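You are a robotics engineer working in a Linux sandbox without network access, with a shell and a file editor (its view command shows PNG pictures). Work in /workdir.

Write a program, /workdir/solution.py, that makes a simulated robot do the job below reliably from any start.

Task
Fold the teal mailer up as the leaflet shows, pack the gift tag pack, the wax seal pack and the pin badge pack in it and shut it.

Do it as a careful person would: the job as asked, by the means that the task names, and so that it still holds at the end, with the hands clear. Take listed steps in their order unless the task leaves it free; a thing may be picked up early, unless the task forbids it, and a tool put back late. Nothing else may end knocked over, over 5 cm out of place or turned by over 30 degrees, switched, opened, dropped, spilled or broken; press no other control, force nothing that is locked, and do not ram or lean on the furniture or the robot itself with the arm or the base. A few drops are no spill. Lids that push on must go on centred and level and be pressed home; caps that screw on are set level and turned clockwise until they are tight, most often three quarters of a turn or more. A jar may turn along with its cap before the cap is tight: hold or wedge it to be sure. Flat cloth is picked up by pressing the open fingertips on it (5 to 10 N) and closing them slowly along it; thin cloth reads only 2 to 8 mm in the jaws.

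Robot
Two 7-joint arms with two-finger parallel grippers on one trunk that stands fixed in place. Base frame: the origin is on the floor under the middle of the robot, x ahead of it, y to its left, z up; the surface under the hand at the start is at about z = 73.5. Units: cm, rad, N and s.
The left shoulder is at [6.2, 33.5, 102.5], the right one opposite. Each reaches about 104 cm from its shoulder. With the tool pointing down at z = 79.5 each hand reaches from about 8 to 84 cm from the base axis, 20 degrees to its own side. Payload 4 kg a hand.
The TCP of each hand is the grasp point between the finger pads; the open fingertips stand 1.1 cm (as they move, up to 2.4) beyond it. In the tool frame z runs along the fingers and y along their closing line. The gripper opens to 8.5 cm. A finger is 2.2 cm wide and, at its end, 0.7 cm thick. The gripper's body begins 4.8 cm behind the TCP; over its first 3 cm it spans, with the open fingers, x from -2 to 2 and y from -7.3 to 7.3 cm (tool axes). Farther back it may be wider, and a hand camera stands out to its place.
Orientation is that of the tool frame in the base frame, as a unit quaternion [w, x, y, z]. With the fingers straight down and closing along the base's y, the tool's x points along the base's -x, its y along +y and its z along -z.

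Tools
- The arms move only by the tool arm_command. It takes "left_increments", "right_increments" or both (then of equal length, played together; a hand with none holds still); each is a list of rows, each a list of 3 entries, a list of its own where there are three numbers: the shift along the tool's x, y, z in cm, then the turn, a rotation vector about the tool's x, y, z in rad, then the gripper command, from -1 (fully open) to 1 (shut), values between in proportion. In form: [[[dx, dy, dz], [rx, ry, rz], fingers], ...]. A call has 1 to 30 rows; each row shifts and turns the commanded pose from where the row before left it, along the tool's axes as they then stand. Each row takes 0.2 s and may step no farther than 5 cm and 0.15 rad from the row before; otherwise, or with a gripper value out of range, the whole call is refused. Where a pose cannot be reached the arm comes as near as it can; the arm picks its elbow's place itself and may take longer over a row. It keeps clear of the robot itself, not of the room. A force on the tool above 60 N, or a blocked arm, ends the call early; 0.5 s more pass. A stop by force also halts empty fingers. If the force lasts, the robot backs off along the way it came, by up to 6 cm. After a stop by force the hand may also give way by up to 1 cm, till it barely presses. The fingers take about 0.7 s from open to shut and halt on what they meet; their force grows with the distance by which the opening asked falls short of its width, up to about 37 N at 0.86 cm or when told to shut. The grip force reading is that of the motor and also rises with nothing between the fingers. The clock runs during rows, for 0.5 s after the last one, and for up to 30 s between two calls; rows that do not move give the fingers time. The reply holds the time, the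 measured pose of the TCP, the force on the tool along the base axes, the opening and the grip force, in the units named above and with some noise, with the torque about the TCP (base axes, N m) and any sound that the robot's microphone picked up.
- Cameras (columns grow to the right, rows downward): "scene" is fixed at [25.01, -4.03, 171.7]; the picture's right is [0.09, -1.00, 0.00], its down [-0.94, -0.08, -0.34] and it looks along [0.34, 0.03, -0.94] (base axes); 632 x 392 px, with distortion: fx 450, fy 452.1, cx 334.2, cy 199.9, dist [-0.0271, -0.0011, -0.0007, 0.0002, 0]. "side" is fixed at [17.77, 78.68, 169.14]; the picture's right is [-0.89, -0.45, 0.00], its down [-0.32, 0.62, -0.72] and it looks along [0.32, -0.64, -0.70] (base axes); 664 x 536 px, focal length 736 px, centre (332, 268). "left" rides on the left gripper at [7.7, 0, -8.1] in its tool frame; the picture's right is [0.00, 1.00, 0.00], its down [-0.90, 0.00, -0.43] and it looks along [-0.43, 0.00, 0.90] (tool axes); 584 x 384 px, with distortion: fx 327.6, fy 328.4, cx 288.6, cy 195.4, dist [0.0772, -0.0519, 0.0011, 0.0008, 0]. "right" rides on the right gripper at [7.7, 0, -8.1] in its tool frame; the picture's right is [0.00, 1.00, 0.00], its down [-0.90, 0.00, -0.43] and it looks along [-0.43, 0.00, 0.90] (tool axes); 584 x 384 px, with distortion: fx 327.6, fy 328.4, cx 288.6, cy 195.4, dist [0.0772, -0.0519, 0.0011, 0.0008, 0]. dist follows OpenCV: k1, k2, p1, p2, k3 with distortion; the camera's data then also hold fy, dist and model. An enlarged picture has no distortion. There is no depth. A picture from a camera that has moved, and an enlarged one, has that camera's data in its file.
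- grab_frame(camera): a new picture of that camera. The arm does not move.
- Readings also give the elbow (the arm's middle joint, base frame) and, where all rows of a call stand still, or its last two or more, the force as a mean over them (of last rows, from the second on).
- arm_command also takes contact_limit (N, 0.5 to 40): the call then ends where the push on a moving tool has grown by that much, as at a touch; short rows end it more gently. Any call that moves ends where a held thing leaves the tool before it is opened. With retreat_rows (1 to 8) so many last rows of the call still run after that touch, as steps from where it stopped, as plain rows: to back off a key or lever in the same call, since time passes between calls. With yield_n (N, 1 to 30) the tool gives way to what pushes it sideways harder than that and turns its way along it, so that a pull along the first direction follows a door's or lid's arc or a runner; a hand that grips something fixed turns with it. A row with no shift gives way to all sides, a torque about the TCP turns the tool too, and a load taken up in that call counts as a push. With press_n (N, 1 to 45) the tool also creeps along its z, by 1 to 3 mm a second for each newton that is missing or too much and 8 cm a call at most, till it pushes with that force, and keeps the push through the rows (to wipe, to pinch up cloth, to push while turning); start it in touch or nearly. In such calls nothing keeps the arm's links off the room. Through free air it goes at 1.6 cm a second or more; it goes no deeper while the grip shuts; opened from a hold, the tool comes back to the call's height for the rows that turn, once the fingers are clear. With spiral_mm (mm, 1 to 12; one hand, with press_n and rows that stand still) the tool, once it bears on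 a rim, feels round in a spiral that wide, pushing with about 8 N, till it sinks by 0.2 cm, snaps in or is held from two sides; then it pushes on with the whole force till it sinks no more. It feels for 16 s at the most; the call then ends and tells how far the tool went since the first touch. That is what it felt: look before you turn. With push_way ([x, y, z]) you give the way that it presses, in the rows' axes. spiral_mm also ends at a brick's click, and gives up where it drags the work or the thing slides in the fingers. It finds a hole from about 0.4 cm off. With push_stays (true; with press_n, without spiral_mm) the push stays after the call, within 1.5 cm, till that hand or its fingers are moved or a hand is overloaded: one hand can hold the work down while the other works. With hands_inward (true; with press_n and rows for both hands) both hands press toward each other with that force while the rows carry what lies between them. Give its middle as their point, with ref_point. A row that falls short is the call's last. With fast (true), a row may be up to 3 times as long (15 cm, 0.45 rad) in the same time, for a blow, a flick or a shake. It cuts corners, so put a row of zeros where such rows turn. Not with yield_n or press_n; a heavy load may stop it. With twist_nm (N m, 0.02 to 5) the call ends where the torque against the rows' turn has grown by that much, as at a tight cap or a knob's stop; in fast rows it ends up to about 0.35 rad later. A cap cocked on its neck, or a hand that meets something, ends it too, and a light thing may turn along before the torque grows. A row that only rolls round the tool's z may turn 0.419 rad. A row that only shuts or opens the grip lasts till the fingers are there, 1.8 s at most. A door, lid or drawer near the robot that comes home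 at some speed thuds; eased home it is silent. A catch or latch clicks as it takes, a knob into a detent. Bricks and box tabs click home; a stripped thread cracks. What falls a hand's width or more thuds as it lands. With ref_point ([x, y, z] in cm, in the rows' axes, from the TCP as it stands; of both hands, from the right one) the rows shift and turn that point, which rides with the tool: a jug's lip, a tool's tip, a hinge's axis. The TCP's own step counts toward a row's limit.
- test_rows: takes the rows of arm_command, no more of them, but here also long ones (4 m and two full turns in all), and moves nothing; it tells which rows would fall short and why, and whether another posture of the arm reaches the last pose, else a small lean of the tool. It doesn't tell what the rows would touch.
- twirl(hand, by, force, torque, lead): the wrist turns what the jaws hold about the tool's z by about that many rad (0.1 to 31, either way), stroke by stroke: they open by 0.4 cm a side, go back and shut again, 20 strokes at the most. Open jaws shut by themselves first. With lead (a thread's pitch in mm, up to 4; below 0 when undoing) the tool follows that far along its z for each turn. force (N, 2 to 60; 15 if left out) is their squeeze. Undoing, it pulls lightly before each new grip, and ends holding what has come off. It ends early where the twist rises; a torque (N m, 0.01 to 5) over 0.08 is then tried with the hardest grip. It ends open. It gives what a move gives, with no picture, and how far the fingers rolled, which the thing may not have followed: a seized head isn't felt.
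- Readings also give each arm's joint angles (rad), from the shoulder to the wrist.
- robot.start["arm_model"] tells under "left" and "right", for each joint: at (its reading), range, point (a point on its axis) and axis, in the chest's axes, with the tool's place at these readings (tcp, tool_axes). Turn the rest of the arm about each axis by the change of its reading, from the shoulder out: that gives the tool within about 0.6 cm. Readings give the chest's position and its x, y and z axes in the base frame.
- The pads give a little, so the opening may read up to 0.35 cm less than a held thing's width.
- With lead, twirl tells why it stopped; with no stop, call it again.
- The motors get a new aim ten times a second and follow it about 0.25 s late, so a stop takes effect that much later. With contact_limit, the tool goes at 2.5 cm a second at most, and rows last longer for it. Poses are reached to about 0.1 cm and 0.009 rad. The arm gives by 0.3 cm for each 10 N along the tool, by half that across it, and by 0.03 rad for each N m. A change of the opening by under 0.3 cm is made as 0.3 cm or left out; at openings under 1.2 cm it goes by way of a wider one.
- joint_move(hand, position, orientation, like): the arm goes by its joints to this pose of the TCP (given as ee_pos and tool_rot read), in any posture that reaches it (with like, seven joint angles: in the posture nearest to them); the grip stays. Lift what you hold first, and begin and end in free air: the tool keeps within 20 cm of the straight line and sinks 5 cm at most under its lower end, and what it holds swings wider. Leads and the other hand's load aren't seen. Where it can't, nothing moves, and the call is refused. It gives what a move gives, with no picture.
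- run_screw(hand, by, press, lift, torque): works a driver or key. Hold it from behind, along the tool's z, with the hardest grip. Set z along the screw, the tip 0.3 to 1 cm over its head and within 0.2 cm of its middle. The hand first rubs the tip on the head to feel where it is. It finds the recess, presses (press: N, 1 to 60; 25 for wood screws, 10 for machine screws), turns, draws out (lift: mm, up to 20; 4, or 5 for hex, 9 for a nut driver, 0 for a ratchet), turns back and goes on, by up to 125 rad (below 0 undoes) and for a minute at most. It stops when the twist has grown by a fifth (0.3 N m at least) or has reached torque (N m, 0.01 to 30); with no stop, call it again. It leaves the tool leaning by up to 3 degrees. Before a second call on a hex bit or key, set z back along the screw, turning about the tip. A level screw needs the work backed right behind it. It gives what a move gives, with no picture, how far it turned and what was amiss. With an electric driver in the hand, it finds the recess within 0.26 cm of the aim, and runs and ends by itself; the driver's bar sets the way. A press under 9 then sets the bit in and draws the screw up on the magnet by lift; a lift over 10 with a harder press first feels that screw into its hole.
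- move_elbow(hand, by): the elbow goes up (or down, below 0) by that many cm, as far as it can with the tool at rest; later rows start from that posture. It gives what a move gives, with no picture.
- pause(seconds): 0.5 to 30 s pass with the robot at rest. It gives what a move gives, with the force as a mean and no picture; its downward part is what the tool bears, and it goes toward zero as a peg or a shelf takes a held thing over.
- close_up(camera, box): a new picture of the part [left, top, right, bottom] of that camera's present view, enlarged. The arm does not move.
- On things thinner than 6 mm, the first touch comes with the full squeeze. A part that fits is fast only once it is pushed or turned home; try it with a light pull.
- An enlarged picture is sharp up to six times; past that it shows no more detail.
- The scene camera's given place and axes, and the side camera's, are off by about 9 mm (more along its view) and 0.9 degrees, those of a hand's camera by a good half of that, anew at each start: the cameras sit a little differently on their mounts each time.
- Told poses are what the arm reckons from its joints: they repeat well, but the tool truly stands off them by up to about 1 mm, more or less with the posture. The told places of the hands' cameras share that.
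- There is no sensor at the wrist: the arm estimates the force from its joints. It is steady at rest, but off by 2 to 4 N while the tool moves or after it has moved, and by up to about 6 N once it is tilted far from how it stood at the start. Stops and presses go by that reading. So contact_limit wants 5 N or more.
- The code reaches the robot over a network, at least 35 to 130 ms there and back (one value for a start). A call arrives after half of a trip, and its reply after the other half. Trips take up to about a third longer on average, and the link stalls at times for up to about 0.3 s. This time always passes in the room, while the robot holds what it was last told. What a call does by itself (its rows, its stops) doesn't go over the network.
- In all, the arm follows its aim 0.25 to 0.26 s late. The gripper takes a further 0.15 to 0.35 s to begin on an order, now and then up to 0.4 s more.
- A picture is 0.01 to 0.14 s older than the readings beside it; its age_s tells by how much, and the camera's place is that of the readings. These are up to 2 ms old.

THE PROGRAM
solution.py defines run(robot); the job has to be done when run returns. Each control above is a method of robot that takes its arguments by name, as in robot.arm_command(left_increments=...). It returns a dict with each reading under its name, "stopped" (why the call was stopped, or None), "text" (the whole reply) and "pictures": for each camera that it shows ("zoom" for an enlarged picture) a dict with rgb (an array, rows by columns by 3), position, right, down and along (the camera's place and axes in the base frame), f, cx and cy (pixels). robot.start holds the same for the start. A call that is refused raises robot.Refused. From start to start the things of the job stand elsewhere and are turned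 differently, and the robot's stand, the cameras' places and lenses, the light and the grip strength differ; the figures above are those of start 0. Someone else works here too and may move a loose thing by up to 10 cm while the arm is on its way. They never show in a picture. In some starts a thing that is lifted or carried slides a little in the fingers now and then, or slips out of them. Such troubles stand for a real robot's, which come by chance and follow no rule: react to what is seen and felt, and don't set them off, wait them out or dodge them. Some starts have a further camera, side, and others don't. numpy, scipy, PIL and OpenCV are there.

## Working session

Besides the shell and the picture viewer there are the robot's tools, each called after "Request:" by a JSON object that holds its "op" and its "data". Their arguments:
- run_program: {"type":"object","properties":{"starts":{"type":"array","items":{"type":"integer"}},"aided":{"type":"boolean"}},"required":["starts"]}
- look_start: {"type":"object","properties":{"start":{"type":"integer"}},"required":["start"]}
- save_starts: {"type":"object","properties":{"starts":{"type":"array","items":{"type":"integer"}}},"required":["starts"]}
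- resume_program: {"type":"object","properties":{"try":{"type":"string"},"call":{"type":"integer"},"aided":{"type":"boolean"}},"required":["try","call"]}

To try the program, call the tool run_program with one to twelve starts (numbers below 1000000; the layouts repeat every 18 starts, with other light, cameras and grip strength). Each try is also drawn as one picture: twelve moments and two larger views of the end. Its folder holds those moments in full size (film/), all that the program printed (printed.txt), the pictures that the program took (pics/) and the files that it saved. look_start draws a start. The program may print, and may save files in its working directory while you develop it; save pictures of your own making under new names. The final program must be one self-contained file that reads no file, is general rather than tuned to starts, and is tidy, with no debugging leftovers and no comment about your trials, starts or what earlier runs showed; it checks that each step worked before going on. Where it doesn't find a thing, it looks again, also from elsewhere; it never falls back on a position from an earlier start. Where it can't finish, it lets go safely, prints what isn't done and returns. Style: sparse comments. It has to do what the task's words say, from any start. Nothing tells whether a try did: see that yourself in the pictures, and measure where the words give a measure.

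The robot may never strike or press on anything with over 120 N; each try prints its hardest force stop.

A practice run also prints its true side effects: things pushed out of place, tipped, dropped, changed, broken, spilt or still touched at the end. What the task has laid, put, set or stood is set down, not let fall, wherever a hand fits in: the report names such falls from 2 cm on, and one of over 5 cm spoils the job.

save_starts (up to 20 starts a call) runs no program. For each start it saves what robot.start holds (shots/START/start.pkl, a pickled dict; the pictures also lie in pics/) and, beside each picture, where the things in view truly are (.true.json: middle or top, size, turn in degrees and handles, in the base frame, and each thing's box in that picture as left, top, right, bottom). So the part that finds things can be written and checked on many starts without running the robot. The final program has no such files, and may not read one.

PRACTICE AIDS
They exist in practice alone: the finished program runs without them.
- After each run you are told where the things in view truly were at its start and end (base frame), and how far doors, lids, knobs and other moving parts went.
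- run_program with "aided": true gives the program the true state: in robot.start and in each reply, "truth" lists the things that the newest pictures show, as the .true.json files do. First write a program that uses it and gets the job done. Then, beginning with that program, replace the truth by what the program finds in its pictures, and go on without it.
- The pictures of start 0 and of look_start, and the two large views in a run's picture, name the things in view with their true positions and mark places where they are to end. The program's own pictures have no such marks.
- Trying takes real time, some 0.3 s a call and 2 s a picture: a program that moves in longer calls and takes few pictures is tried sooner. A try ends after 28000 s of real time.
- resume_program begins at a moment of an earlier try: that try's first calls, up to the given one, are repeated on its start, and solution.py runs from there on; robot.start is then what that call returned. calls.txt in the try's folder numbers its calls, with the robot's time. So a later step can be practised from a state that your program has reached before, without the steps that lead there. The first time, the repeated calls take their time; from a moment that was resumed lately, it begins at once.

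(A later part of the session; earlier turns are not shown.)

```bash
cd /workdir && cat dev/see.py
```

```text
TABLE = 73.5
HALF_X, HALF_Y, EAR_Y, WING_Y = 5.9, 9.33, 9.0, 8.2
BACK, FRONT = 1, -1
WALL = {BACK: 'back wall', FRONT: 'front wall'}


def rectangle(x0, x1, y0, y1):
    return [(x0, y0), (x1, y0), (x1, y1), (x0, y1)]


def flat(outline):
    return np.c_[outline, np.zeros(len(outline))]


def die_cut():
    """The flat mailer's panels, x toward the lid: name -> (parent, hinge point, hinge axis, outline)."""
    tuck = [(23.5, 7.72), (26.8, 7.72), (28, 7.4), (28.8, 6.6), (29.1, 5.4)]
    ear = [(6.22, 9), (6.22, 14), (6.6, 14.4), (10.4, 14.4), (11.7, 12), (11.92, 9)]
    wing = [(12.45, 8.2), (12.55, 9), (13, 10), (13.7, 10.95), (14.8, 11.9), (17.2, 13.52), (20.85, 13.55), (22.9, 8.2)]
    panels = {'base': (None, (0, 0), EZ, rectangle(-HALF_X, HALF_X, -HALF_Y, HALF_Y)),
              'front wall': ('base', (-HALF_X, 0), EY, rectangle(-12.12, -HALF_X, -EAR_Y, EAR_Y)),
              'back wall': ('base', (HALF_X, 0), -EY, rectangle(HALF_X, 12.21, -EAR_Y, EAR_Y)),
              'lid': ('back wall', (12.21, 0), -EY, rectangle(12.21, 23.5, -WING_Y, WING_Y)),
              'tuck': ('lid', (23.5, 0), -EY, tuck + [(x, -y) for x, y in tuck[::-1]])}
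    for s in HAND:
        for name, parent, y, outline in (
                (('ear', s, FRONT), 'front wall', EAR_Y, A(ear) * [-1, 1]),
                (('ear', s, BACK), 'back wall', EAR_Y, ear),
                (('wing', s), 'lid', WING_Y, wing),
                (('outer', s), 'base', HALF_Y, rectangle(-6, 6, HALF_Y, 15.62)),
                (('top', s), ('outer', s), 15.62, rectangle(-5.58, 5.58, 15.62, 16.31)),
                (('inner', s), ('top', s), 16.31, [(-5.55, 16.31), (-5.28, 22.27), (5.28, 22.27), (5.55, 16.31)])):
            panels[name] = parent, (0, s * y), s * EX, A(outline) * [1, s]
    return panels


def rim_points(outline, spacing):
    """Points along a convex outline and their outward normals."""
    corners = flat(outline)
    for a, b in zip(corners, np.roll(corners, -1, 0)):
        n = max(1, round(np.linalg.norm(b - a) / spacing))
        normal = unit(np.cross(b - a, EZ))
        for f in (np.arange(n) + 0.5) / n:
            yield a + f * (b - a), normal * np.sign(normal @ (a - corners.mean(0)))


class Card:
    """The mailer as hinged panels. Its state is x, y and the angle of each panel, the base's being the heading."""

    def __init__(self):
        panels = die_cut()
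        self.names = list(panels)
        parents, pivots, axes, self.outlines = zip(*panels.values())
        self.parent = [self.names.index(p) if p else None for p in parents]
        self.pivot, self.axis = flat(pivots), A(axes)
        self.carries = np.eye(len(panels), dtype=bool)
        for i in range(1, len(panels)):
            self.carries[:, i] |= self.carries[:, self.parent[i]]
        rim = [(i, p, n) for i, outline in enumerate(self.outlines) for p, n in rim_points(outline, 1.1)]
        rim += [(0, p * [k, s, 1], -n * [k, s, 1]) for k in WALL for s in HAND
                for p, n in rim_points(rectangle(1.85, 4.25, 8.4, 8.87), 1.1)]
        self.owner, self.point, self.normal = map(A, zip(*rim))
        sides = [[(*n[:2], -n @ p) for p, n in rim_points(outline, np.inf)] for outline in self.outlines]
        self.sides = A([(side * 4)[:10] for side in sides])
        self.cut = (self.beyond(self.point[None] + 0.1 * self.normal) > 0).all(0) | (self.beyond(self.point[None])[0] < -0.1)
        grid = np.mgrid[-12:30:2.4, -21.6:22:2.4, 0:1].reshape(3, -1).T
        self.face_owner, inside = np.nonzero(self.beyond(grid[None]) < 0)
        self.face = grid[inside]

    def beyond(self, points):
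        """How far points, given in the flat sheet, lie outside each panel."""
        return (points[..., :2] @ self.sides[:, :, :2].transpose(0, 2, 1) + self.sides[:, None, :, 2]).max(2)

    def place(self, state):
        R = Rotation.from_rotvec(self.axis * np.radians(state[2:, None])).as_matrix()
        t = self.pivot - np.einsum('nij,nj->ni', R, self.pivot)
        t[0] += [state[0], state[1], TABLE + 0.15]
        for i, p in enumerate(self.parent[1:], 1):
            R[i], t[i] = R[p] @ R[i], R[p] @ t[i] + t[p]
        return R, t

    def faces(self, state):
        R, t = self.place(state)
        return np.einsum('nij,nj->ni', R[self.face_owner], self.face) + t[self.face_owner]

    def edges(self, state, view, among=True):
        """The rim points at which the view should show teal ending: panel, place, and the way out of the teal."""
        R, t = self.place(state)
        eye, M = view.eye(), R[self.owner]
        P = np.einsum('nij,nj->ni', M, self.point) + t[self.owner]
        out, up = np.einsum('nij,nj->ni', M, self.normal), M[:, :, 2]
        depth = np.linalg.norm(P - eye, axis=1)
        ray = (P - eye) / depth[:, None]
        facing = -(ray * up).sum(1)
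        P += 0.15 * up * np.sign(facing)[:, None]
        across = np.cross(ray, np.cross(up, out))
        across *= (np.sign((across * out).sum(1)) / np.linalg.norm(across, axis=1))[:, None]
        keep = np.flatnonzero(among & (abs(facing) > 0.12) & view.sees(P))
        owner, P, across, depth = self.owner[keep], P[keep], across[keep], depth[keep]

        def hits(points, margin):
            e, q = np.einsum('nji,nj->ni', R, eye - t)[:, None], (points - t[:, None]) @ R
            at = e[..., 2] / (e[..., 2] - q[..., 2] + 1e-9)
            hit = (self.beyond(e + at[..., None] * (q - e)) < margin) & (at > 0)
            hit[owner, np.arange(len(owner))] = False
            return np.where(hit, (at - 1) * depth, np.inf).min(0)

        brown = self.cut[keep] & (-(ray * out).sum(1)[keep] * 0.3 * view.f / depth > 2)
        good = (hits(P, 0.15) > -0.1) & (brown | np.isinf(hits(P + 0.3 * across, 0.1)))
        return owner[good], P[good], across[good]

    def motion(self, state, owner, P, across):
        """How fast the points move along `across` with each number of the state."""
        R, t = self.place(state)
        axes, pivots = np.einsum('nij,nj->ni', R, self.axis), np.einsum('nij,nj->ni', R, self.pivot) + t
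        spin = (np.cross(P[:, None] - pivots, across[:, None]) * axes).sum(2)
        return np.c_[across[:, :2], np.radians(spin) * self.carries[:, owner].T]


class View:
    """A picture. `error` holds its camera's shift and turn on the mount; `balls` stand for the robot."""

    def __init__(self, picture, mount, error, balls):
        self.rgb, self.error, self.balls = np.float32(picture['rgb']), error, balls
        self.place, self.axes = A(picture['position']), A([picture[k] for k in ('right', 'down', 'along')])
        self.mount = self.axes if mount is None else mount
        self.f, self.centre = picture['f'], A([picture['cx'], picture['cy']])
        self.focal = A([self.f, picture.get('fy') or self.f])
        self.dist = np.zeros(5) if picture.get('dist') is None else picture['dist']
        r, g, b = cv2.split(cv2.GaussianBlur(self.rgb, (0, 0), 0.6))
        cool = np.minimum(g, 1.15 * b)
        self.teal = (cool - r) / (cool + r + 10) - 0.1
        hidden = self.cover(self.ring(ball[:3], ball[3]) for ball in balls)
        self.evidence = np.float32(np.where(self.teal > 0, 1, hidden - 1.0))  # 1 teal, -1 not, 0 behind the robot

    def eye(self):
        return self.place + self.error[:3] @ self.mount

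    def pixels(self, P):
        axes = Rotation.from_rotvec(np.radians(self.error[3:]) @ self.mount).apply(self.axes)
        x, y, z = np.moveaxis((P - self.eye()) @ axes.T, -1, 0)
        x, y = x / np.maximum(z, 1e-3), y / np.maximum(z, 1e-3)
        k1, k2, p1, p2, k3 = self.dist
        r = x * x + y * y
        bend = np.minimum(r, 1.5)
        gain = 1 + bend * (k1 + bend * (k2 + bend * k3))
        u = x * gain + 2 * p1 * x * y + p2 * (bend + 2 * x * x)
        v = y * gain + 2 * p2 * x * y + p1 * (bend + 2 * y * y)
        return np.float32(np.clip(np.stack([u, v], -1) * self.focal + self.centre, -9999, 9999))

    def sample(self, image, P, outside=0):
        return cv2.remap(image, self.pixels(P), None, cv2.INTER_LINEAR, borderValue=outside)

    def sees(self, P):
        uv, ray = self.pixels(P), P - self.eye()
        depth = np.linalg.norm(ray, axis=-1, keepdims=True)
        centres = self.balls[:, :3] - self.eye()
        along = ray / depth @ centres.T
        hidden = (along > 0) & (along < depth) & ((centres ** 2).sum(1) - along ** 2 < self.balls[:, 3] ** 2)
        return ((uv > 4) & (uv < A(self.teal.shape[::-1]) - 5)).all(-1) & ~hidden.any(-1)

    def offsets(self, P, across, reach):
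        """How far along `across` the teal really ends; NaN where it doesn't within `reach`."""
        if not len(P):
            return np.zeros(0)
        steps = np.linspace(-reach, reach, 2 * int(6 + 8 * reach) + 1)
        teal = self.sample(self.teal, P[:, None] + steps[:, None] * across[:, None], np.nan)
        a, b = teal[:, :-1], teal[:, 1:]
        found = np.where((a > 0) & (b <= 0), steps[:-1] + (steps[1] - steps[0]) * a / (a - b + 1e-9), np.inf)
        found = found[np.arange(len(P)), abs(found).argmin(1)]
        return np.where(np.isfinite(found), found, np.nan)

    def ring(self, centre, radius):
        ray, around = unit(centre - self.eye()), np.arange(0, 360, 30)
        a = unit(np.cross(ray, self.axes[1]))
        return centre + radius * (np.outer(cos(around), a) + np.outer(sin(around), np.cross(ray, a)))

    def cover(self, outlines):
        """The pixels that these convex outlines fill."""
        image = np.zeros(self.teal.shape, np.uint8)
        for outline in outlines:
            ahead = (outline - self.eye()) @ self.axes[2] > 0.5
            if ahead.sum() > 2:
                cv2.fillConvexPoly(image, np.int32(self.pixels(outline[ahead]) * 16), 1, shift=4)
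        return image

    def overlap(self, state):
        """The area of teal, less that of other colours, within the mailer's silhouette."""
        outlines = [flat(outline) @ R.T + t for outline, R, t in zip(CARD.outlines, *CARD.place(state))]
        pixel = np.linalg.norm(frame(state).o - self.eye()) / self.f
        return (self.cover(outlines) * self.evidence).sum() * pixel ** 2


CARD = Card()


def robot_balls(hands):
    balls = []
    for s in HAND:
        (p, M), half = hands.pose(s), hands.width(s) / 2
        tip = tip_length(2 * half)
        fingers = [(0, k * y, z, r) for k in (1, -1) for y, z, r in (
            (half + 0.3, tip - 0.7, 1.3), (half + 0.5, tip - 2.4, 1.4), (half + 1.4, tip - 4.4, 2), (2.6 + half / 2, -5, 2.4))]
        body = [(0, 0, -6.5, 2.6), (0, 0, -11, 5), (8.5, 0, -11, 2.8), (2, 0, -18, 6.5), (0, 0, -25, 6)]
        balls += [(*(p + M @ ball[:3]), ball[3]) for ball in fingers + body]
        wrist, elbow = p - 31 * M[:, 2], A(hands.last[HAND[s] + '_elbow'])
        balls += [(*q, 7.5) for q in (*np.linspace(wrist, elbow, 7), *np.linspace(elbow, [6, s * 33.5, 102.5], 7))]
    return A(balls)


def search(state, views, span, step, turns):
    """The best place for the mailer, as it is folded, on a grid round its last place."""
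    shifts = np.mgrid[-span:span + 0.01:step, -span:span + 0.01:step, 0:1].reshape(3, -1).T
    best = -np.inf, state
    for by in turns:
        turned = state + by * np.eye(len(state))[2]
        P = CARD.faces(turned)[::2] + shifts[:, None]
        score = sum(view.sample(view.evidence, P).sum(1) for view in views)
        if score.max() > best[0]:
            turned[:2] += shifts[score.argmax(), :2]
            best = score.max(), turned
    return best[1]


def fit(guess, spread, views, reaches, among=True, cameras=()):
    """Pulls the model's edges onto the pictured ones, also mending the `cameras` (pairs of error and spread).

    Returns the state, how far it may be off, and the share of edges that were found."""
    state, n = guess.copy(), len(guess)
    prior = np.concatenate([spread, *(s for _, s in cameras)]) ** -2.0
    for reach in reaches:
        info = np.diag(prior)
        pull = -prior * np.concatenate([state - guess, *(e for e, _ in cameras)])
        met = []
        for view in views:
            owner, P, across = CARD.edges(state, view, among)
            gap = view.offsets(P, across, reach)
            J = np.c_[(CARD.motion(state, owner, P, across), *(
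                (error is view.error) * np.c_[-across @ view.mount.T, np.radians(np.cross(across, P - view.eye())) @ view.mount.T]
                for error, _ in cameras))]
            noise = 0.2 + np.linalg.norm(P - view.eye(), axis=1) / 200
            weight = np.nan_to_num(1 / (1 + (3 * gap / reach) ** 2) ** 2) / noise ** 2
            info += J.T * weight @ J
            pull += J.T @ (weight * np.nan_to_num(gap))
            met += list(abs(gap) < 0.25)
        change = np.linalg.solve(info, pull)
        state += change[:n]
        for i, (error, _) in enumerate(cameras):
            error += change[n + 6 * i:n + 6 * i + 6]
    return state, np.sqrt(np.diag(np.linalg.inv(info)))[:n], np.sum(met) / (len(met) + 10)


def scan(state, views, panel):
    """The angle at which the panel, with those it carries, best meets the pictured edges and silhouettes."""
    def support(angle):
        trial = state.copy()
        trial[2 + panel] = angle
        gaps = [view.offsets(*CARD.edges(trial, view, CARD.carries[panel, CARD.owner])[1:], 0.6) for view in views]
        edges = np.nan_to_num(1 - abs(np.concatenate(gaps)), nan=-0.4).sum()
        return 0.3 * edges + sum(view.overlap(trial) for view in views) - abs(angle - state[2 + panel]) / 20

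    return max(range(-30, 126, 5), key=support)


PACK_HEIGHT = 1.6
PACKS = {'gift tag pack': (8.8, 5.2, (0.5, -1, 0.5), 0.2),  # length, width, rim colour in log RGB, its usual strength
         'wax seal pack': (7.0, 4.8, (1, -1, 0), 0.8),
         'pin badge pack': (7.8, 4.4, (0, 1, -1), 0.8)}


def outline_of(name, P):
    return P.point(flat(rectangle(-0.5, 0.5, -0.5, 0.5)) * [*PACKS[name][:2], 0])


def spot_pack(view, name, centre, span, close=False):
    """Looks for the pack's bright label inside its coloured rim. Returns how clear it is, and its frame.

    A `close` look is finer and puts up with shadows on the label. In glare the rim also counts against the table."""
    length, width, colour, strength = PACKS[name]
    cell, step, shade = (0.1, 2, 0) if close else (0.2, 6, 5)
    n = int(span / cell)
    grid = np.mgrid[-n:n + 1, -n:n + 1, 0:1][..., 0].T * cell
    rgb = view.sample(view.rgb, centre + grid + PACK_HEIGHT * EZ)
    red = rgb[..., 0]
    if not red.any():
        return 0, None
    tint = (np.log(rgb + 12) - 0.15 * np.log(262 - rgb)) @ np.float32(colour) / strength
    dark = np.clip(0.8 - red / np.percentile(red[red > 0], 70), 0, 1)
    layers = np.float32(np.dstack([tint, np.maximum(tint, -0.3) + shade * dark, np.clip((rgb.min(2) - 240) / 20, 0, 0.5)]))
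    strip, best = max(1, round(0.3 / cell)), (0, None)
    for yaw in range(0, 180, step):
        image = cv2.warpAffine(layers, cv2.getRotationMatrix2D((n, n), yaw, 1), red.shape, borderValue=(0, 9))
        sides = []
        for axis, far, long in ((1, length, width), (0, width, length)):
            tint, plain, glare = cv2.split(cv2.blur(image, (strip, int(0.75 * long / cell) | 1)[::2 * axis - 1]))
            for k in (1, -1):
                around, rim, label, white = (np.roll(layer, k * round((far / 2 + out) / cell), axis)
                                             for layer, out in ((tint, 0.5), (tint, -0.17), (plain, -0.65), (glare, -0.65)))
                sides.append(rim - label + white * np.clip(rim - around, 0, 1))
        score = 0.75 * np.min(sides, 0) + 0.25 * np.minimum(sides, 1).mean(0)
        if score.max() > best[0]:
            best = score.max(), Frame(Frame(centre, yaw).point(grid.reshape(-1, 3)[score.argmax()]), yaw)
    return best


class Table:
    """Where the table top is bare or under the flat mailer, and where it ends."""
    CELL = 0.25
    XS, YS = np.arange(25, 95, CELL), np.arange(-70, 65, CELL)

    def __init__(self, views, state):
        self.grid = np.stack(np.meshgrid(self.XS, self.YS, [TABLE], indexing='ij'), -1)[:, :, 0]
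        self.bare = np.zeros(self.grid.shape[:2], bool)
        blank = self.distance(self.blank(frame(state)))
        for view in views:
            rgb = view.sample(cv2.GaussianBlur(view.rgb, (0, 0), 1), self.grid)
            teal = view.sample(view.teal, self.grid) > 0
            r, g, b = np.moveaxis(np.log(rgb + 3), -1, 0)
            wood, card = (blank > 1) & (blank < 4) & (rgb[..., 0] > 0), (blank == 0) & teal
            if min(wood.sum(), card.sum()) > 500:
                wood &= g > np.percentile(g[wood], 30)
                yellow = (np.median((g - b)[wood]) + np.median((g - b)[card])) / 2
                self.bare |= (g - b > yellow) & (abs(r - g - np.median((r - g)[wood]) - 0.03) < 0.18) & (g > np.median(g[wood]) - 0.65)
        self.bare = cv2.medianBlur(np.uint8(self.bare), 5) > 0
        beside = (abs(self.YS - state[1]) < 28) & (blank > 1)
        self.edge = self.XS[np.argmax((self.bare & beside).sum(1) > 0.5 * beside.sum(1))] - self.CELL / 2
        self.bare |= (blank < 1) & (self.grid[..., 0] > self.edge)

    def cover(self, outlines):
        image = np.zeros(self.bare.shape, np.uint8)
        for outline in outlines:
            cv2.fillConvexPoly(image, np.int32(np.round((outline[:, 1::-1] - [self.YS[0], self.XS[0]]) / self.CELL)), 1)
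        return image > 0

    def blank(self, *frames):
        return self.cover(B.point(flat(outline)) for B in frames for outline in CARD.outlines)

    def distance(self, mask):
        return cv2.distanceTransform(np.uint8(~mask), cv2.DIST_L2, 5) * self.CELL

    def stretch(self, y):
        """The ends of the free stretch along the front edge that holds `y`."""
        blocked = self.YS[self.bare[abs(self.XS - self.edge - 15) < 10].mean(0) < 0.6]
        return max(blocked[blocked < y], default=self.YS[0]), min(blocked[blocked > y], default=self.YS[-1])


def frame(state):
    return Frame([state[0], state[1], TABLE], state[2])
```

```bash
cd /workdir && cat dev/moves.py
```

```text
LID, LID_LENGTH = A([6.2, 0, 6.46]), 11.29


def flank(s, deg):
    """Tool reaching in from the side, camera on top."""
    return lean(s * deg, 0, [0, -s, 1])


def lookout(B, s):
    return B([-1, s * 23, 19], flank(s, 62), 7)


def on_wall(k, angle, h, y, out=0.0):
    """The point `h` up the front or back wall and `out` off its outer face."""
    return A([k * (HALF_X + h * cos(angle) + out * sin(angle)), y, 0.15 + h * sin(angle) - out * cos(angle)])


def press(H, s, force, way=-EZ, rows=3, stay=True):
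    H.go({s: [H.here(s)] * rows}, press_n=force, push_stays=stay, push_way=(H.cmd[s][1].T @ unit(way)).tolist())


def crease(H, s, way):
    press(H, s, 45, way, 15, False)
    press(H, s, 5, way, 7, False)


def rise(H, *hands):
    H.go({s: [H.here(s, [0, 0, 4])] for s in hands}, 4)


def pinched(H, s, what):
    require(0.1 < H.width(s) < 1.5, f'no hold of the {what}')


def drag(H, B, C):
    """Slides the mailer from B to C under the fingertips of both hands."""
    def spot(F, s, z):
        return F([-0.5, s * 14, z], lean())

    push = dict(press_n=12, push_way=[0, 0, 1])
    H.go({s: [spot(B, s, 12), spot(B, s, 3)] for s in HAND}, 4)
    H.go({s: [spot(B, s, 0.5)] for s in HAND}, 1.3)
    H.go({s: [H.here(s)] * 4 for s in HAND}, **push)
    frames = [between(B, C, f) for f in (0.25, 0.5, 0.75, 1, 1, 1)]
    height = {s: H.tip(s)[2] - TABLE for s in HAND}
    H.go({s: [spot(F, s, height[s]) for F in frames] for s in HAND}, 1.2, **push)
    rise(H, *HAND)
    H.go({s: [C([3, s * 17, 19], lean(), 7)] for s in HAND}, 4)


def hold_side(H, B, s):
    """Pins the mailer down by an outer side wall that still lies flat."""
    M = flank(s, 40)
    H.go({s: [B([1.6, s * 18, 11], M, 5.5), B([2, s * 14.6, 3], M, 5.5), B([2, s * 14.2, 1], M, 5.5)]})
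    press(H, s, 35)


def hold_down(H, B, s, tilt):
    """Pins a side flap down clear of the back wall's sweep; the base may stand up by `tilt` about the back crease."""
    M = flank(s, 40)
    arc = [B([HALF_X + 3.75 - 9.05 * cos(a), s * 17.6, 9.05 * sin(a) + 1], M, 7.5) for a in np.linspace(tilt + 12, 0, 4)]
    H.go({s: [B([1.6, s * 17.6, 11], M, 7.5)] + arc})
    press(H, s, 35)


def ramp(B, y, edge, up):
    """Pose of a shut hand that carries a card's edge `up` above its fingertips."""
    M = lean(0, 25)
    return B(A([edge[0], y, edge[2]]) + M @ A([1.1, 0, up]), M)


def under_front(B, y):
    """The way down past the overhanging front edge."""
    return [ramp(B, y, [-14.7, 0, 3], 3), ramp(B, y, [-13.2, 0, -1.2], 3)]


def lift_base(H, B):
    """Starts the back crease: holds the back wall down and swings the base up by its overhanging front."""
    M = flank(LEFT, 55)
    H.go({LEFT: [B([8, 12, 18], lean(20, 0, [-0.5, -1, 0])), B([11, 6.5, 10], M)], RIGHT: [ramp(B, -3, [-13, 0, 15], 3)]}, 4.5)
    H.go({LEFT: [B([11, 6.5, 3], M), B([11, 6.5, 1.2], M)]}, 4)
    press(H, LEFT, 25)
    arc = [ramp(B, 1, [HALF_X - (18.5 - b * b / 7000) * cos(b), 0, 18.3 * sin(b)], 3) for b in range(0, 89, 8)]
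    H.go({RIGHT: under_front(B, 0) + arc})
    H.go({RIGHT: arc[-2:3:-2] + [ramp(B, -2, [-14, 0, 12], 3), ramp(B, -6, [-12.5, 0, 20], 3)]}, 4)
    rise(H, LEFT)
    H.go({LEFT: [B([12, 14, 8], M), B([15, 21, 7], flank(LEFT, 66))],
          RIGHT: [B([-6, -16, 18], lean(-20, 0, [-0.3, 1, 0]), 3), B([1.6, -17.6, 11], flank(RIGHT, 40), 7.5)]}, 4.5)


def back_wall(H, B):
    """Reaches under the half-raised back wall and folds it far over, so that it springs back to upright."""
    def at(angle, h, y, out, tilt, yaw):
        return B(on_wall(BACK, angle, h, y, out), turn(EZ, -yaw) @ flank(LEFT, tilt))

    under = [at(28, 11, 19, 2.8, 66, 0), at(28, 11, 11.5, 2.8, 66, 0), at(42, 10, 10.5, 2, 68, 8), at(55, 8.2, 8.8, 1.5, 70, 14)]
    over = [at(70, 6.2, 7.6, 1.2, 69, 23), at(85, 5.6, 7.3, 1, 66, 30), at(100, 5.4, 7, 1, 60, 31), at(116, 5.5, 6.3, 1, 50, 24),
            at(130, 5.6, 5.4, 1.1, 41, 12), at(142, 5.7, 4.8, 1.1, 34, 0)]
    H.go({LEFT: [B([15, 21, 7], flank(LEFT, 66))] + under + over})
    crease(H, LEFT, B.M @ [-0.2, 0, -1])
    H.go({LEFT: over[::-1] + [at(62, 6, 9, 2.5, 58, 14), at(62, 6.5, 19, 3, 58, 0)]})
    H.go({LEFT: [lookout(B, LEFT)]}, 4.5)


def front_wall(H, B):
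    """Lifts the overhanging front wall and folds it far over."""
    def at(angle, h, up):
        return ramp(B, -5.5, on_wall(FRONT, angle, h, 0, 0.15), up)

    over = [at(a, h, 0) for a, h in ((75, 4.2), (90, 4.4), (105, 4.6), (122, 4.9), (138, 5.2))]
    H.go({LEFT: [B([-10, 10, 14], lean(15, 15, [-0.8, -1, 0])), ramp(B, -5.5, [-15, 0, 7], 3)] + under_front(B, -5.5)}, 4)
    H.go({LEFT: [at(a, 6.7, 3) for a in (0, 15, 30, 45, 60)] + over})
    crease(H, LEFT, B.M @ [0.15, 0, -1])
    H.go({LEFT: over[::-1] + [ramp(B, -5.5, [-11, 0, 5], 0), ramp(B, -4, [-12, 0, 10], 0)]})
    H.go({LEFT: [B([-11, 10, 14], lean(15, 10, [-1, -1, 0])), lookout(B, LEFT)]}, 4.5)


def flap_poses(B, s, k, hinge, M):
    """Poses for folding a flap that is hinged upright at `hinge` toward the box's middle.

    The working fingertip stands `u` inside the flap's wall and `v` beyond the hinge;
    the other finger keeps `gap` outside the wall."""
    across = M[:, 1] * np.sign(M[0, 1]) * k

    def at(u, v, gap=None):
        tip = A(hinge) + [-k * u, s * (v + 1.1 * abs(M[1, 0])), 0]
        width = 1.3 if gap is None else (u + 0.15 + gap) * abs(across[0]) + max(-v, 0) * abs(across[1])
        return B(tip + across * width / 2, M, width)

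    fold = [at(3.3 * sin(a) - 0.3, 3.3 * cos(a), 2) for a in (15, 40, 65, 90, 112)] + [at(2.6, -2.6, 1.5), at(1.9, -3.5, 0.5)]
    return at, fold, at(0.65, -3.5, 0.1)


def ear(H, B, s, k):
    """Folds the ear flat against its wall, from where it springs back to square."""
    if k == BACK:
        M = turn(EZ, s * 16) @ flank(s, 66)
        at, fold, flat = flap_poses(B, s, k, [6.2, s * EAR_Y, 3], M)
        near, start = B([6, s * 21, 10], flank(s, 55), 3), [at(-7, 7), at(-7, 1), at(-5.5, 1.2), at(-2.4, 2.8)]
    else:
        M = flank(s, 25)
        at, fold, flat = flap_poses(B, s, k, [-6.15, s * EAR_Y, 2.4], M)
        near, start = B([-7, s * 18, 11], flank(s, 35), 3), [at(-4.6, -4), at(-4.4, -1.5), at(-3.9, 0.8), at(-2.4, 2.6)]
    H.go({s: [near, (start[0][0] + 6 * EZ, M, 1.3)]}, 4.5)
    H.go({s: start + fold + [flat] * 3})
    H.go({s: [at(2.8, -3.5, 1.5)] * 2 + [at(4, -1, 2), at(4.4, 2.5, 2), B([0, s * 18, 11], flank(s, 45), 7)]})


def front_grip(B, s, width=0.0, back=0.0):
    M = flank(s, 30)
    return B(A([-HALF_X, s * 3.8, 3]) - M[:, 2] * back, M, width)


def hold_front(H, B, s):
    H.go({s: [B([-3, s * 13, 14], flank(s, 28), 5), front_grip(B, s, 5, 7)]}, 4)
    H.go({s: [front_grip(B, s, 5)] + [front_grip(B, s)] * 3})
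    pinched(H, s, 'front wall')


def free_front(H, B, s):
    H.go({s: [front_grip(B, s, 3)] * 3 + [front_grip(B, s, 3, 7), lookout(B, s)]}, 4)


def swung(D, s, edge):
    """The place at which the corner of a side flap sticks out over the table's edge."""
    return Frame([edge + 4.7, *D.o[1:]], s * 11)


def curl_side(H, B, D, s, edge):
    """Swings the side flap out over the table's edge, picks it up there and bends it over. Ends with the box at D."""
    C, M = swung(D, s, edge), flank(s, 42)

    def at(F, x, y, z):
        N = turn(EZ, -F.yaw) @ M
        return F(A([x, s * y, z]) - N[:, 0] * 1.1, N)

    out = [between(B, C, f) for f in (0.5, 1)]
    H.go({s: [at(F, -4.5, 27.5, 7) for F in out], -s: [front_grip(F, -s) for F in out]}, 2.5)
    H.go({s: [at(C, -4.5, 24, 0.5), at(C, -4.5, 21.4, -2.3), at(C, -4.5, 20.8, -2.2)]})
    way = [(between(D, C, f), x, HALF_Y + r * cos(a), r * sin(a)) for f, x, a, r in (
        (1, -4.5, 5, 11.5), (1, -4.3, 20, 11.2), (0.7, -3.8, 35, 10.9), (0.3, -3, 50, 10.7), (0, -2.2, 65, 10.5),
        (0, -1.4, 80, 10.3), (0, -0.7, 95, 10.1))]
    H.go({s: [at(*w) for w in way] + [at(D, 0, 5.8, 8.8), at(D, 0, 4.9, 7.8)], -s: [front_grip(w[0], -s) for w in way]})
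    H.go({s: [at(D, 0, 6.5, 10), at(D, 0, 11, 12), D([0, s * 23, 13], M, 3), lookout(D, s)]}, 3.5)


def straddle_side(B, s, y, z, tilt, width):
    """Pose that straddles a side wall, given by the fingertip inside the box."""
    M = lean(s * tilt, 12)
    return B(A([0, s * y, z]) + M[:, 1] * s * width / 2, M, width)


def roll_side(H, B, s):
    """Raises the outer wall and rolls the inner wall over the ears."""
    def tips(inner, outer):
        d = A(inner) - outer
        return straddle_side(B, s, *inner, np.degrees(np.arctan2(d[1], -d[0])), np.hypot(*d))

    H.go({s: [B([0, s * 24, 11], lean(s * 35, 0, [-1, -s * 0.8, 0]), 3), straddle_side(B, s, 19, 8.2, 44, 8.4)]}, 4)
    H.go({s: [straddle_side(B, s, *w, 8.4) for w in ((14.5, 8.2, 44), (11.5, 8.6, 38), (9.4, 8.2, 30))]})
    for w in (((8, 7.8), (12.7, 4.6)), ((6.4, 7.6), (10.9, 4.5)), ((5.2, 7.2), (9.65, 4.2)), ((5.1, 5.8), (9.55, 3.6))):
        H.go({s: [tips(*w)] * 2}, 1.5)


def lock_side(H, B, s):
    """Pushes the inner wall out and down till its two tabs have clicked into the slots."""
    before = H.clicks
    for w in ((5.5, 4, 8, 4.1), (6.1, 2.3, -3, 3.7), (7, 2.25, -8, 3.05), (7.8, 2.3, -8, 2.25), (8.3, 2.35, -8, 1.7)):
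        H.go({s: [straddle_side(B, s, *w)] * 2})
    for z in (2.4, 1.3, 2.6, 1.2, 2.6, 1.1):
        if H.clicks < before + 2:
            H.go({s: [straddle_side(B, s, 8.6, z, -8, 1.26)] * 2}, 0.6)
    H.go({s: [straddle_side(B, s, 6.6, 2, 0, 5)] * 3 + [straddle_side(B, s, 6, 9, 0, 8)]})
    H.go({s: [B([-2, s * 18, 15], lean(s * 25, 5, [-1, -s, 0]), 7), lookout(B, s)]}, 4.5)
    return H.clicks >= before + 2


def lid_grip(B, s, wall, lid, width=0.0, back=0.0, down=0.0):
    """Pose that takes the lid across its wing, with the back wall and the lid at these angles to the table."""
    M = turn(EY, 90 - lid) @ flank(s, 60)
    return B(on_wall(BACK, wall, 6.3, s * 6) + [7.3 * cos(lid), 0, 7.3 * sin(lid) - down] - M[:, 2] * back, M, width)


def hold_lid(H, B, s, now, then):
    """Takes the lid, bears down on it and sets the back wall and the lid to new angles."""
    H.go({s: [lid_grip(B, s, *now, 7, 12)]}, 4)
    H.go({s: [lid_grip(B, s, *now, 7)] + [lid_grip(B, s, *now)] * 3})
    pinched(H, s, 'lid')
    H.go({s: [lid_grip(B, s, *now, down=0.7)] * 2 + [lid_grip(B, s, *then, down=0.7)] * 2})


def free_lid(H, B, s, lid):
    H.go({s: [lid_grip(B, s, 88, lid, down=0.2)] + [lid_grip(B, s, 88, lid, 4.5)] * 3 + [lid_grip(B, s, 88, lid, 4.5, 12), lookout(B, s)]})


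def tuck(H, B, s):
    M = flank(s, 60)

    def at(angle, out):
        return B(LID + [out * cos(angle) - 3.8 * sin(angle), s * 4, LID_LENGTH + 3.8 * cos(angle) + out * sin(angle)], M)

    H.go({s: [B([5, s * 19, 21], M), B([11, s * 13, 21], M), at(0, 4)]}, 4)
    H.go({s: [at(a, 1) for a in (0, 25, 50, 75, 100, 100)]})
    H.go({s: [at(75, 1.2), at(50, 2), B([5, s * 12, 24], M), B([3, s * 21, 21], M, 7)]})


def wing(H, B, s):
    """Folds the wing flat onto the lid and squeezes both. Returns the way out."""
    at, fold, flat = flap_poses(B, s, BACK, LID + [0, s * WING_Y, 5.6], flank(s, 60))
    H.go({s: [at(-1, 11), at(-5, 9), at(-5, 3), at(-2.4, 3.2)]}, 4)
    H.go({s: fold + [(*flat[:2], 0)] * 3})
    return [at(2.6, -3.5, 0.3)] * 2 + [at(3.8, -1.5, 0.3), at(4.2, 1, 0.3), at(4.2, 3, 1.5), at(4.2, 9, 2), lookout(B, s)]


def backstop(H, B, s):
    M = lean(s * 38, -20)
    H.go({s: [B([9, s * 20, 13], lean(s * 45, -10, [-1, -s, 0])), B([12, s * 13, 9], M), B([11, s * 5, 5.5], M), B([7.9, s * 5, 5.2], M)]}, 4)


def shut(H, B, s, opened):
    """Takes the lid's front corner between two fingers, steers the tuck flap in and presses the lid home."""
    def corner(lid):
        return A([6.9, -s * 4, 6.43]) + LID_LENGTH * A([-cos(lid), 0, sin(lid)])

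    def by_rear(tip, forward, width):
        return B(tip - A([cos(forward), 0, sin(forward)]) * width / 2, lean(0, forward, -s * EY), width)

    def straddle(lid, fold, r, forward, slack=0.0):
        a = lid - fold
        front = A([-r * cos(a) + 0.15 * sin(a), 0, r * sin(a) + 0.15 * cos(a)])
        gap = min(8.4, (0.15 - front @ [sin(lid), 0, cos(lid)]) / sin(lid + forward) + slack)
        return by_rear(corner(lid) + front + A([cos(forward), 0, sin(forward)]) * gap, forward, gap)

    def on_lid(lid, forward):
        return by_rear(corner(lid) + [3.2 * cos(lid), 0, 0.15 - 3.2 * sin(lid)], forward, 4.6)

    steering = ((opened, 52, 4.2, 0, 5), (82, 70, 4.2, 0, 4), (69, 86, 4.2, 5, 2.5), (56, 100, 4, 14, 1),
                (44, 111, 3.7, 22, 0.2), (33, 116, 3.4, 25), (23, 113, 3.1, 25))
    p, M, width = straddle(opened, 48, 4.2, 0, 5) if opened > 25 else on_lid(25, 10)
    H.go({s: [(p + B.M @ [0, s * 18, 5], B.M @ flank(s, 25), 8.4), (p + 3 * EZ, M, width)]}, 4)
    for lid, *rest in steering if opened > 25 else ():
        H.go({s: [straddle(min(lid, opened), *rest)] * 2}, 2)
    H.go({s: [on_lid(19, 10), on_lid(13, -6), on_lid(4, -10)]}, 1.5)
    press(H, s, 10, rows=6, stay=False)
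    rise(H, s)
    H.go({s: [H.here(s, [0, s * 3, 8]), lookout(B, s)], -s: [H.here(-s, [2, -s * 3, 3]), B([8, -s * 20, 14], lean(-s * 45, -5, [-1, s, 0]), 3), lookout(B, -s)]})


def rake(H, s, F, depth, by, tilt):
    """Reaches over a pack, which ends `depth` beyond F, and pulls it in along F's x."""
    def at(x, z):
        return F([depth + x, 0, z], lean(0, tilt), 3)

    H.go({s: [at(-depth, 7), at(2.5, 3)]}, 4)
    require(not H.go({s: [at(2.5, 0.6)]}, 0.5, contact_limit=8), 'no room behind the pack')
    H.go({s: [at(1.1 - by, 0.6)]}, 1.5)
    H.go({s: [at(2 - by, 0.6), at(2 - by, 5), F([-by, 0, 12], lean(), 6)]}, 4)


def holds_pack(H, s):
    return 3.8 < H.width(s) < 5.6 and H.grip(s) > 4


def over(F, x, y, z, name):
    """Pose of a hand that holds the pack, light enough not to crush it."""
    return F([x, y, z + 0.4], lean(), PACKS[name][1] - 0.4)


def pick(H, s, P, name):
    wide = PACKS[name][1] + 1.8
    H.go({s: [P([0, 0, 2.8], lean(), wide)]})
    H.go({s: [P([0, 0, 0.4], lean(), wide)]}, 0.5, contact_limit=7)
    require(H.tip(s)[2] < P.o[2] + 0.9, 'no room beside the pack')
    H.go({s: [over(P, 0, 0, 0, name)] * 4})
    require(holds_pack(H, s), 'no hold of the pack')


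def lower(H, s, level):
    """Lowers the held pack, expected to land at `level`, till it touches. Returns the level reached."""
    for depth, speed in ((level + 1.2, 0.5), (0, 0.25)):
        if H.go({s: [H.here(s, (TABLE + depth - H.tip(s)[2]) * EZ)]}, speed, True, contact_limit=6):
            break
    return H.tip(s)[2] - TABLE - 0.4


def let_go(H, s):
    wide = H.width(s) + 1.6
    H.go({s: [H.here(s, width=wide)] * 3 + [H.here(s, (TABLE + 10 - H.tip(s)[2]) * EZ, wide)]}, 4)


def stow(H, B, s, name, level):
    """Lifts the held pack over the side wall and sets it on what is packed, or else brings it back out."""
    way = [over(B, -2, s * 25, 2.4, name), over(B, -2, s * 16, 7.6, name), over(B, -1.5, s * 2, 7.6, name), over(B, 0.6, 0, 7.6, name)]
    require(holds_pack(H, s), f'the {name} slipped out')
    H.go({s: way}, 4, True)
    if lower(H, s, level) > level + 1.3:
        H.go({s: way[::-1]}, 3, True)
        return False
    let_go(H, s)
    return True


def retreat(H, B, s):
    """Sets down or lets go whatever the hand holds and draws it back."""
    if holds_pack(H, s):
        lower(H, s, 0)
    p, M = H.pose(s)
    wide = min(H.width(s) + 2, 8.5)
    H.go({s: [(p, M, wide)] * 3 + [(p - 7 * M[:, 2], M, wide), (p - 8 * M[:, 2] + 4 * EZ, M, wide)]})
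    H.go({s: [lookout(B, s)]}, 4)
```

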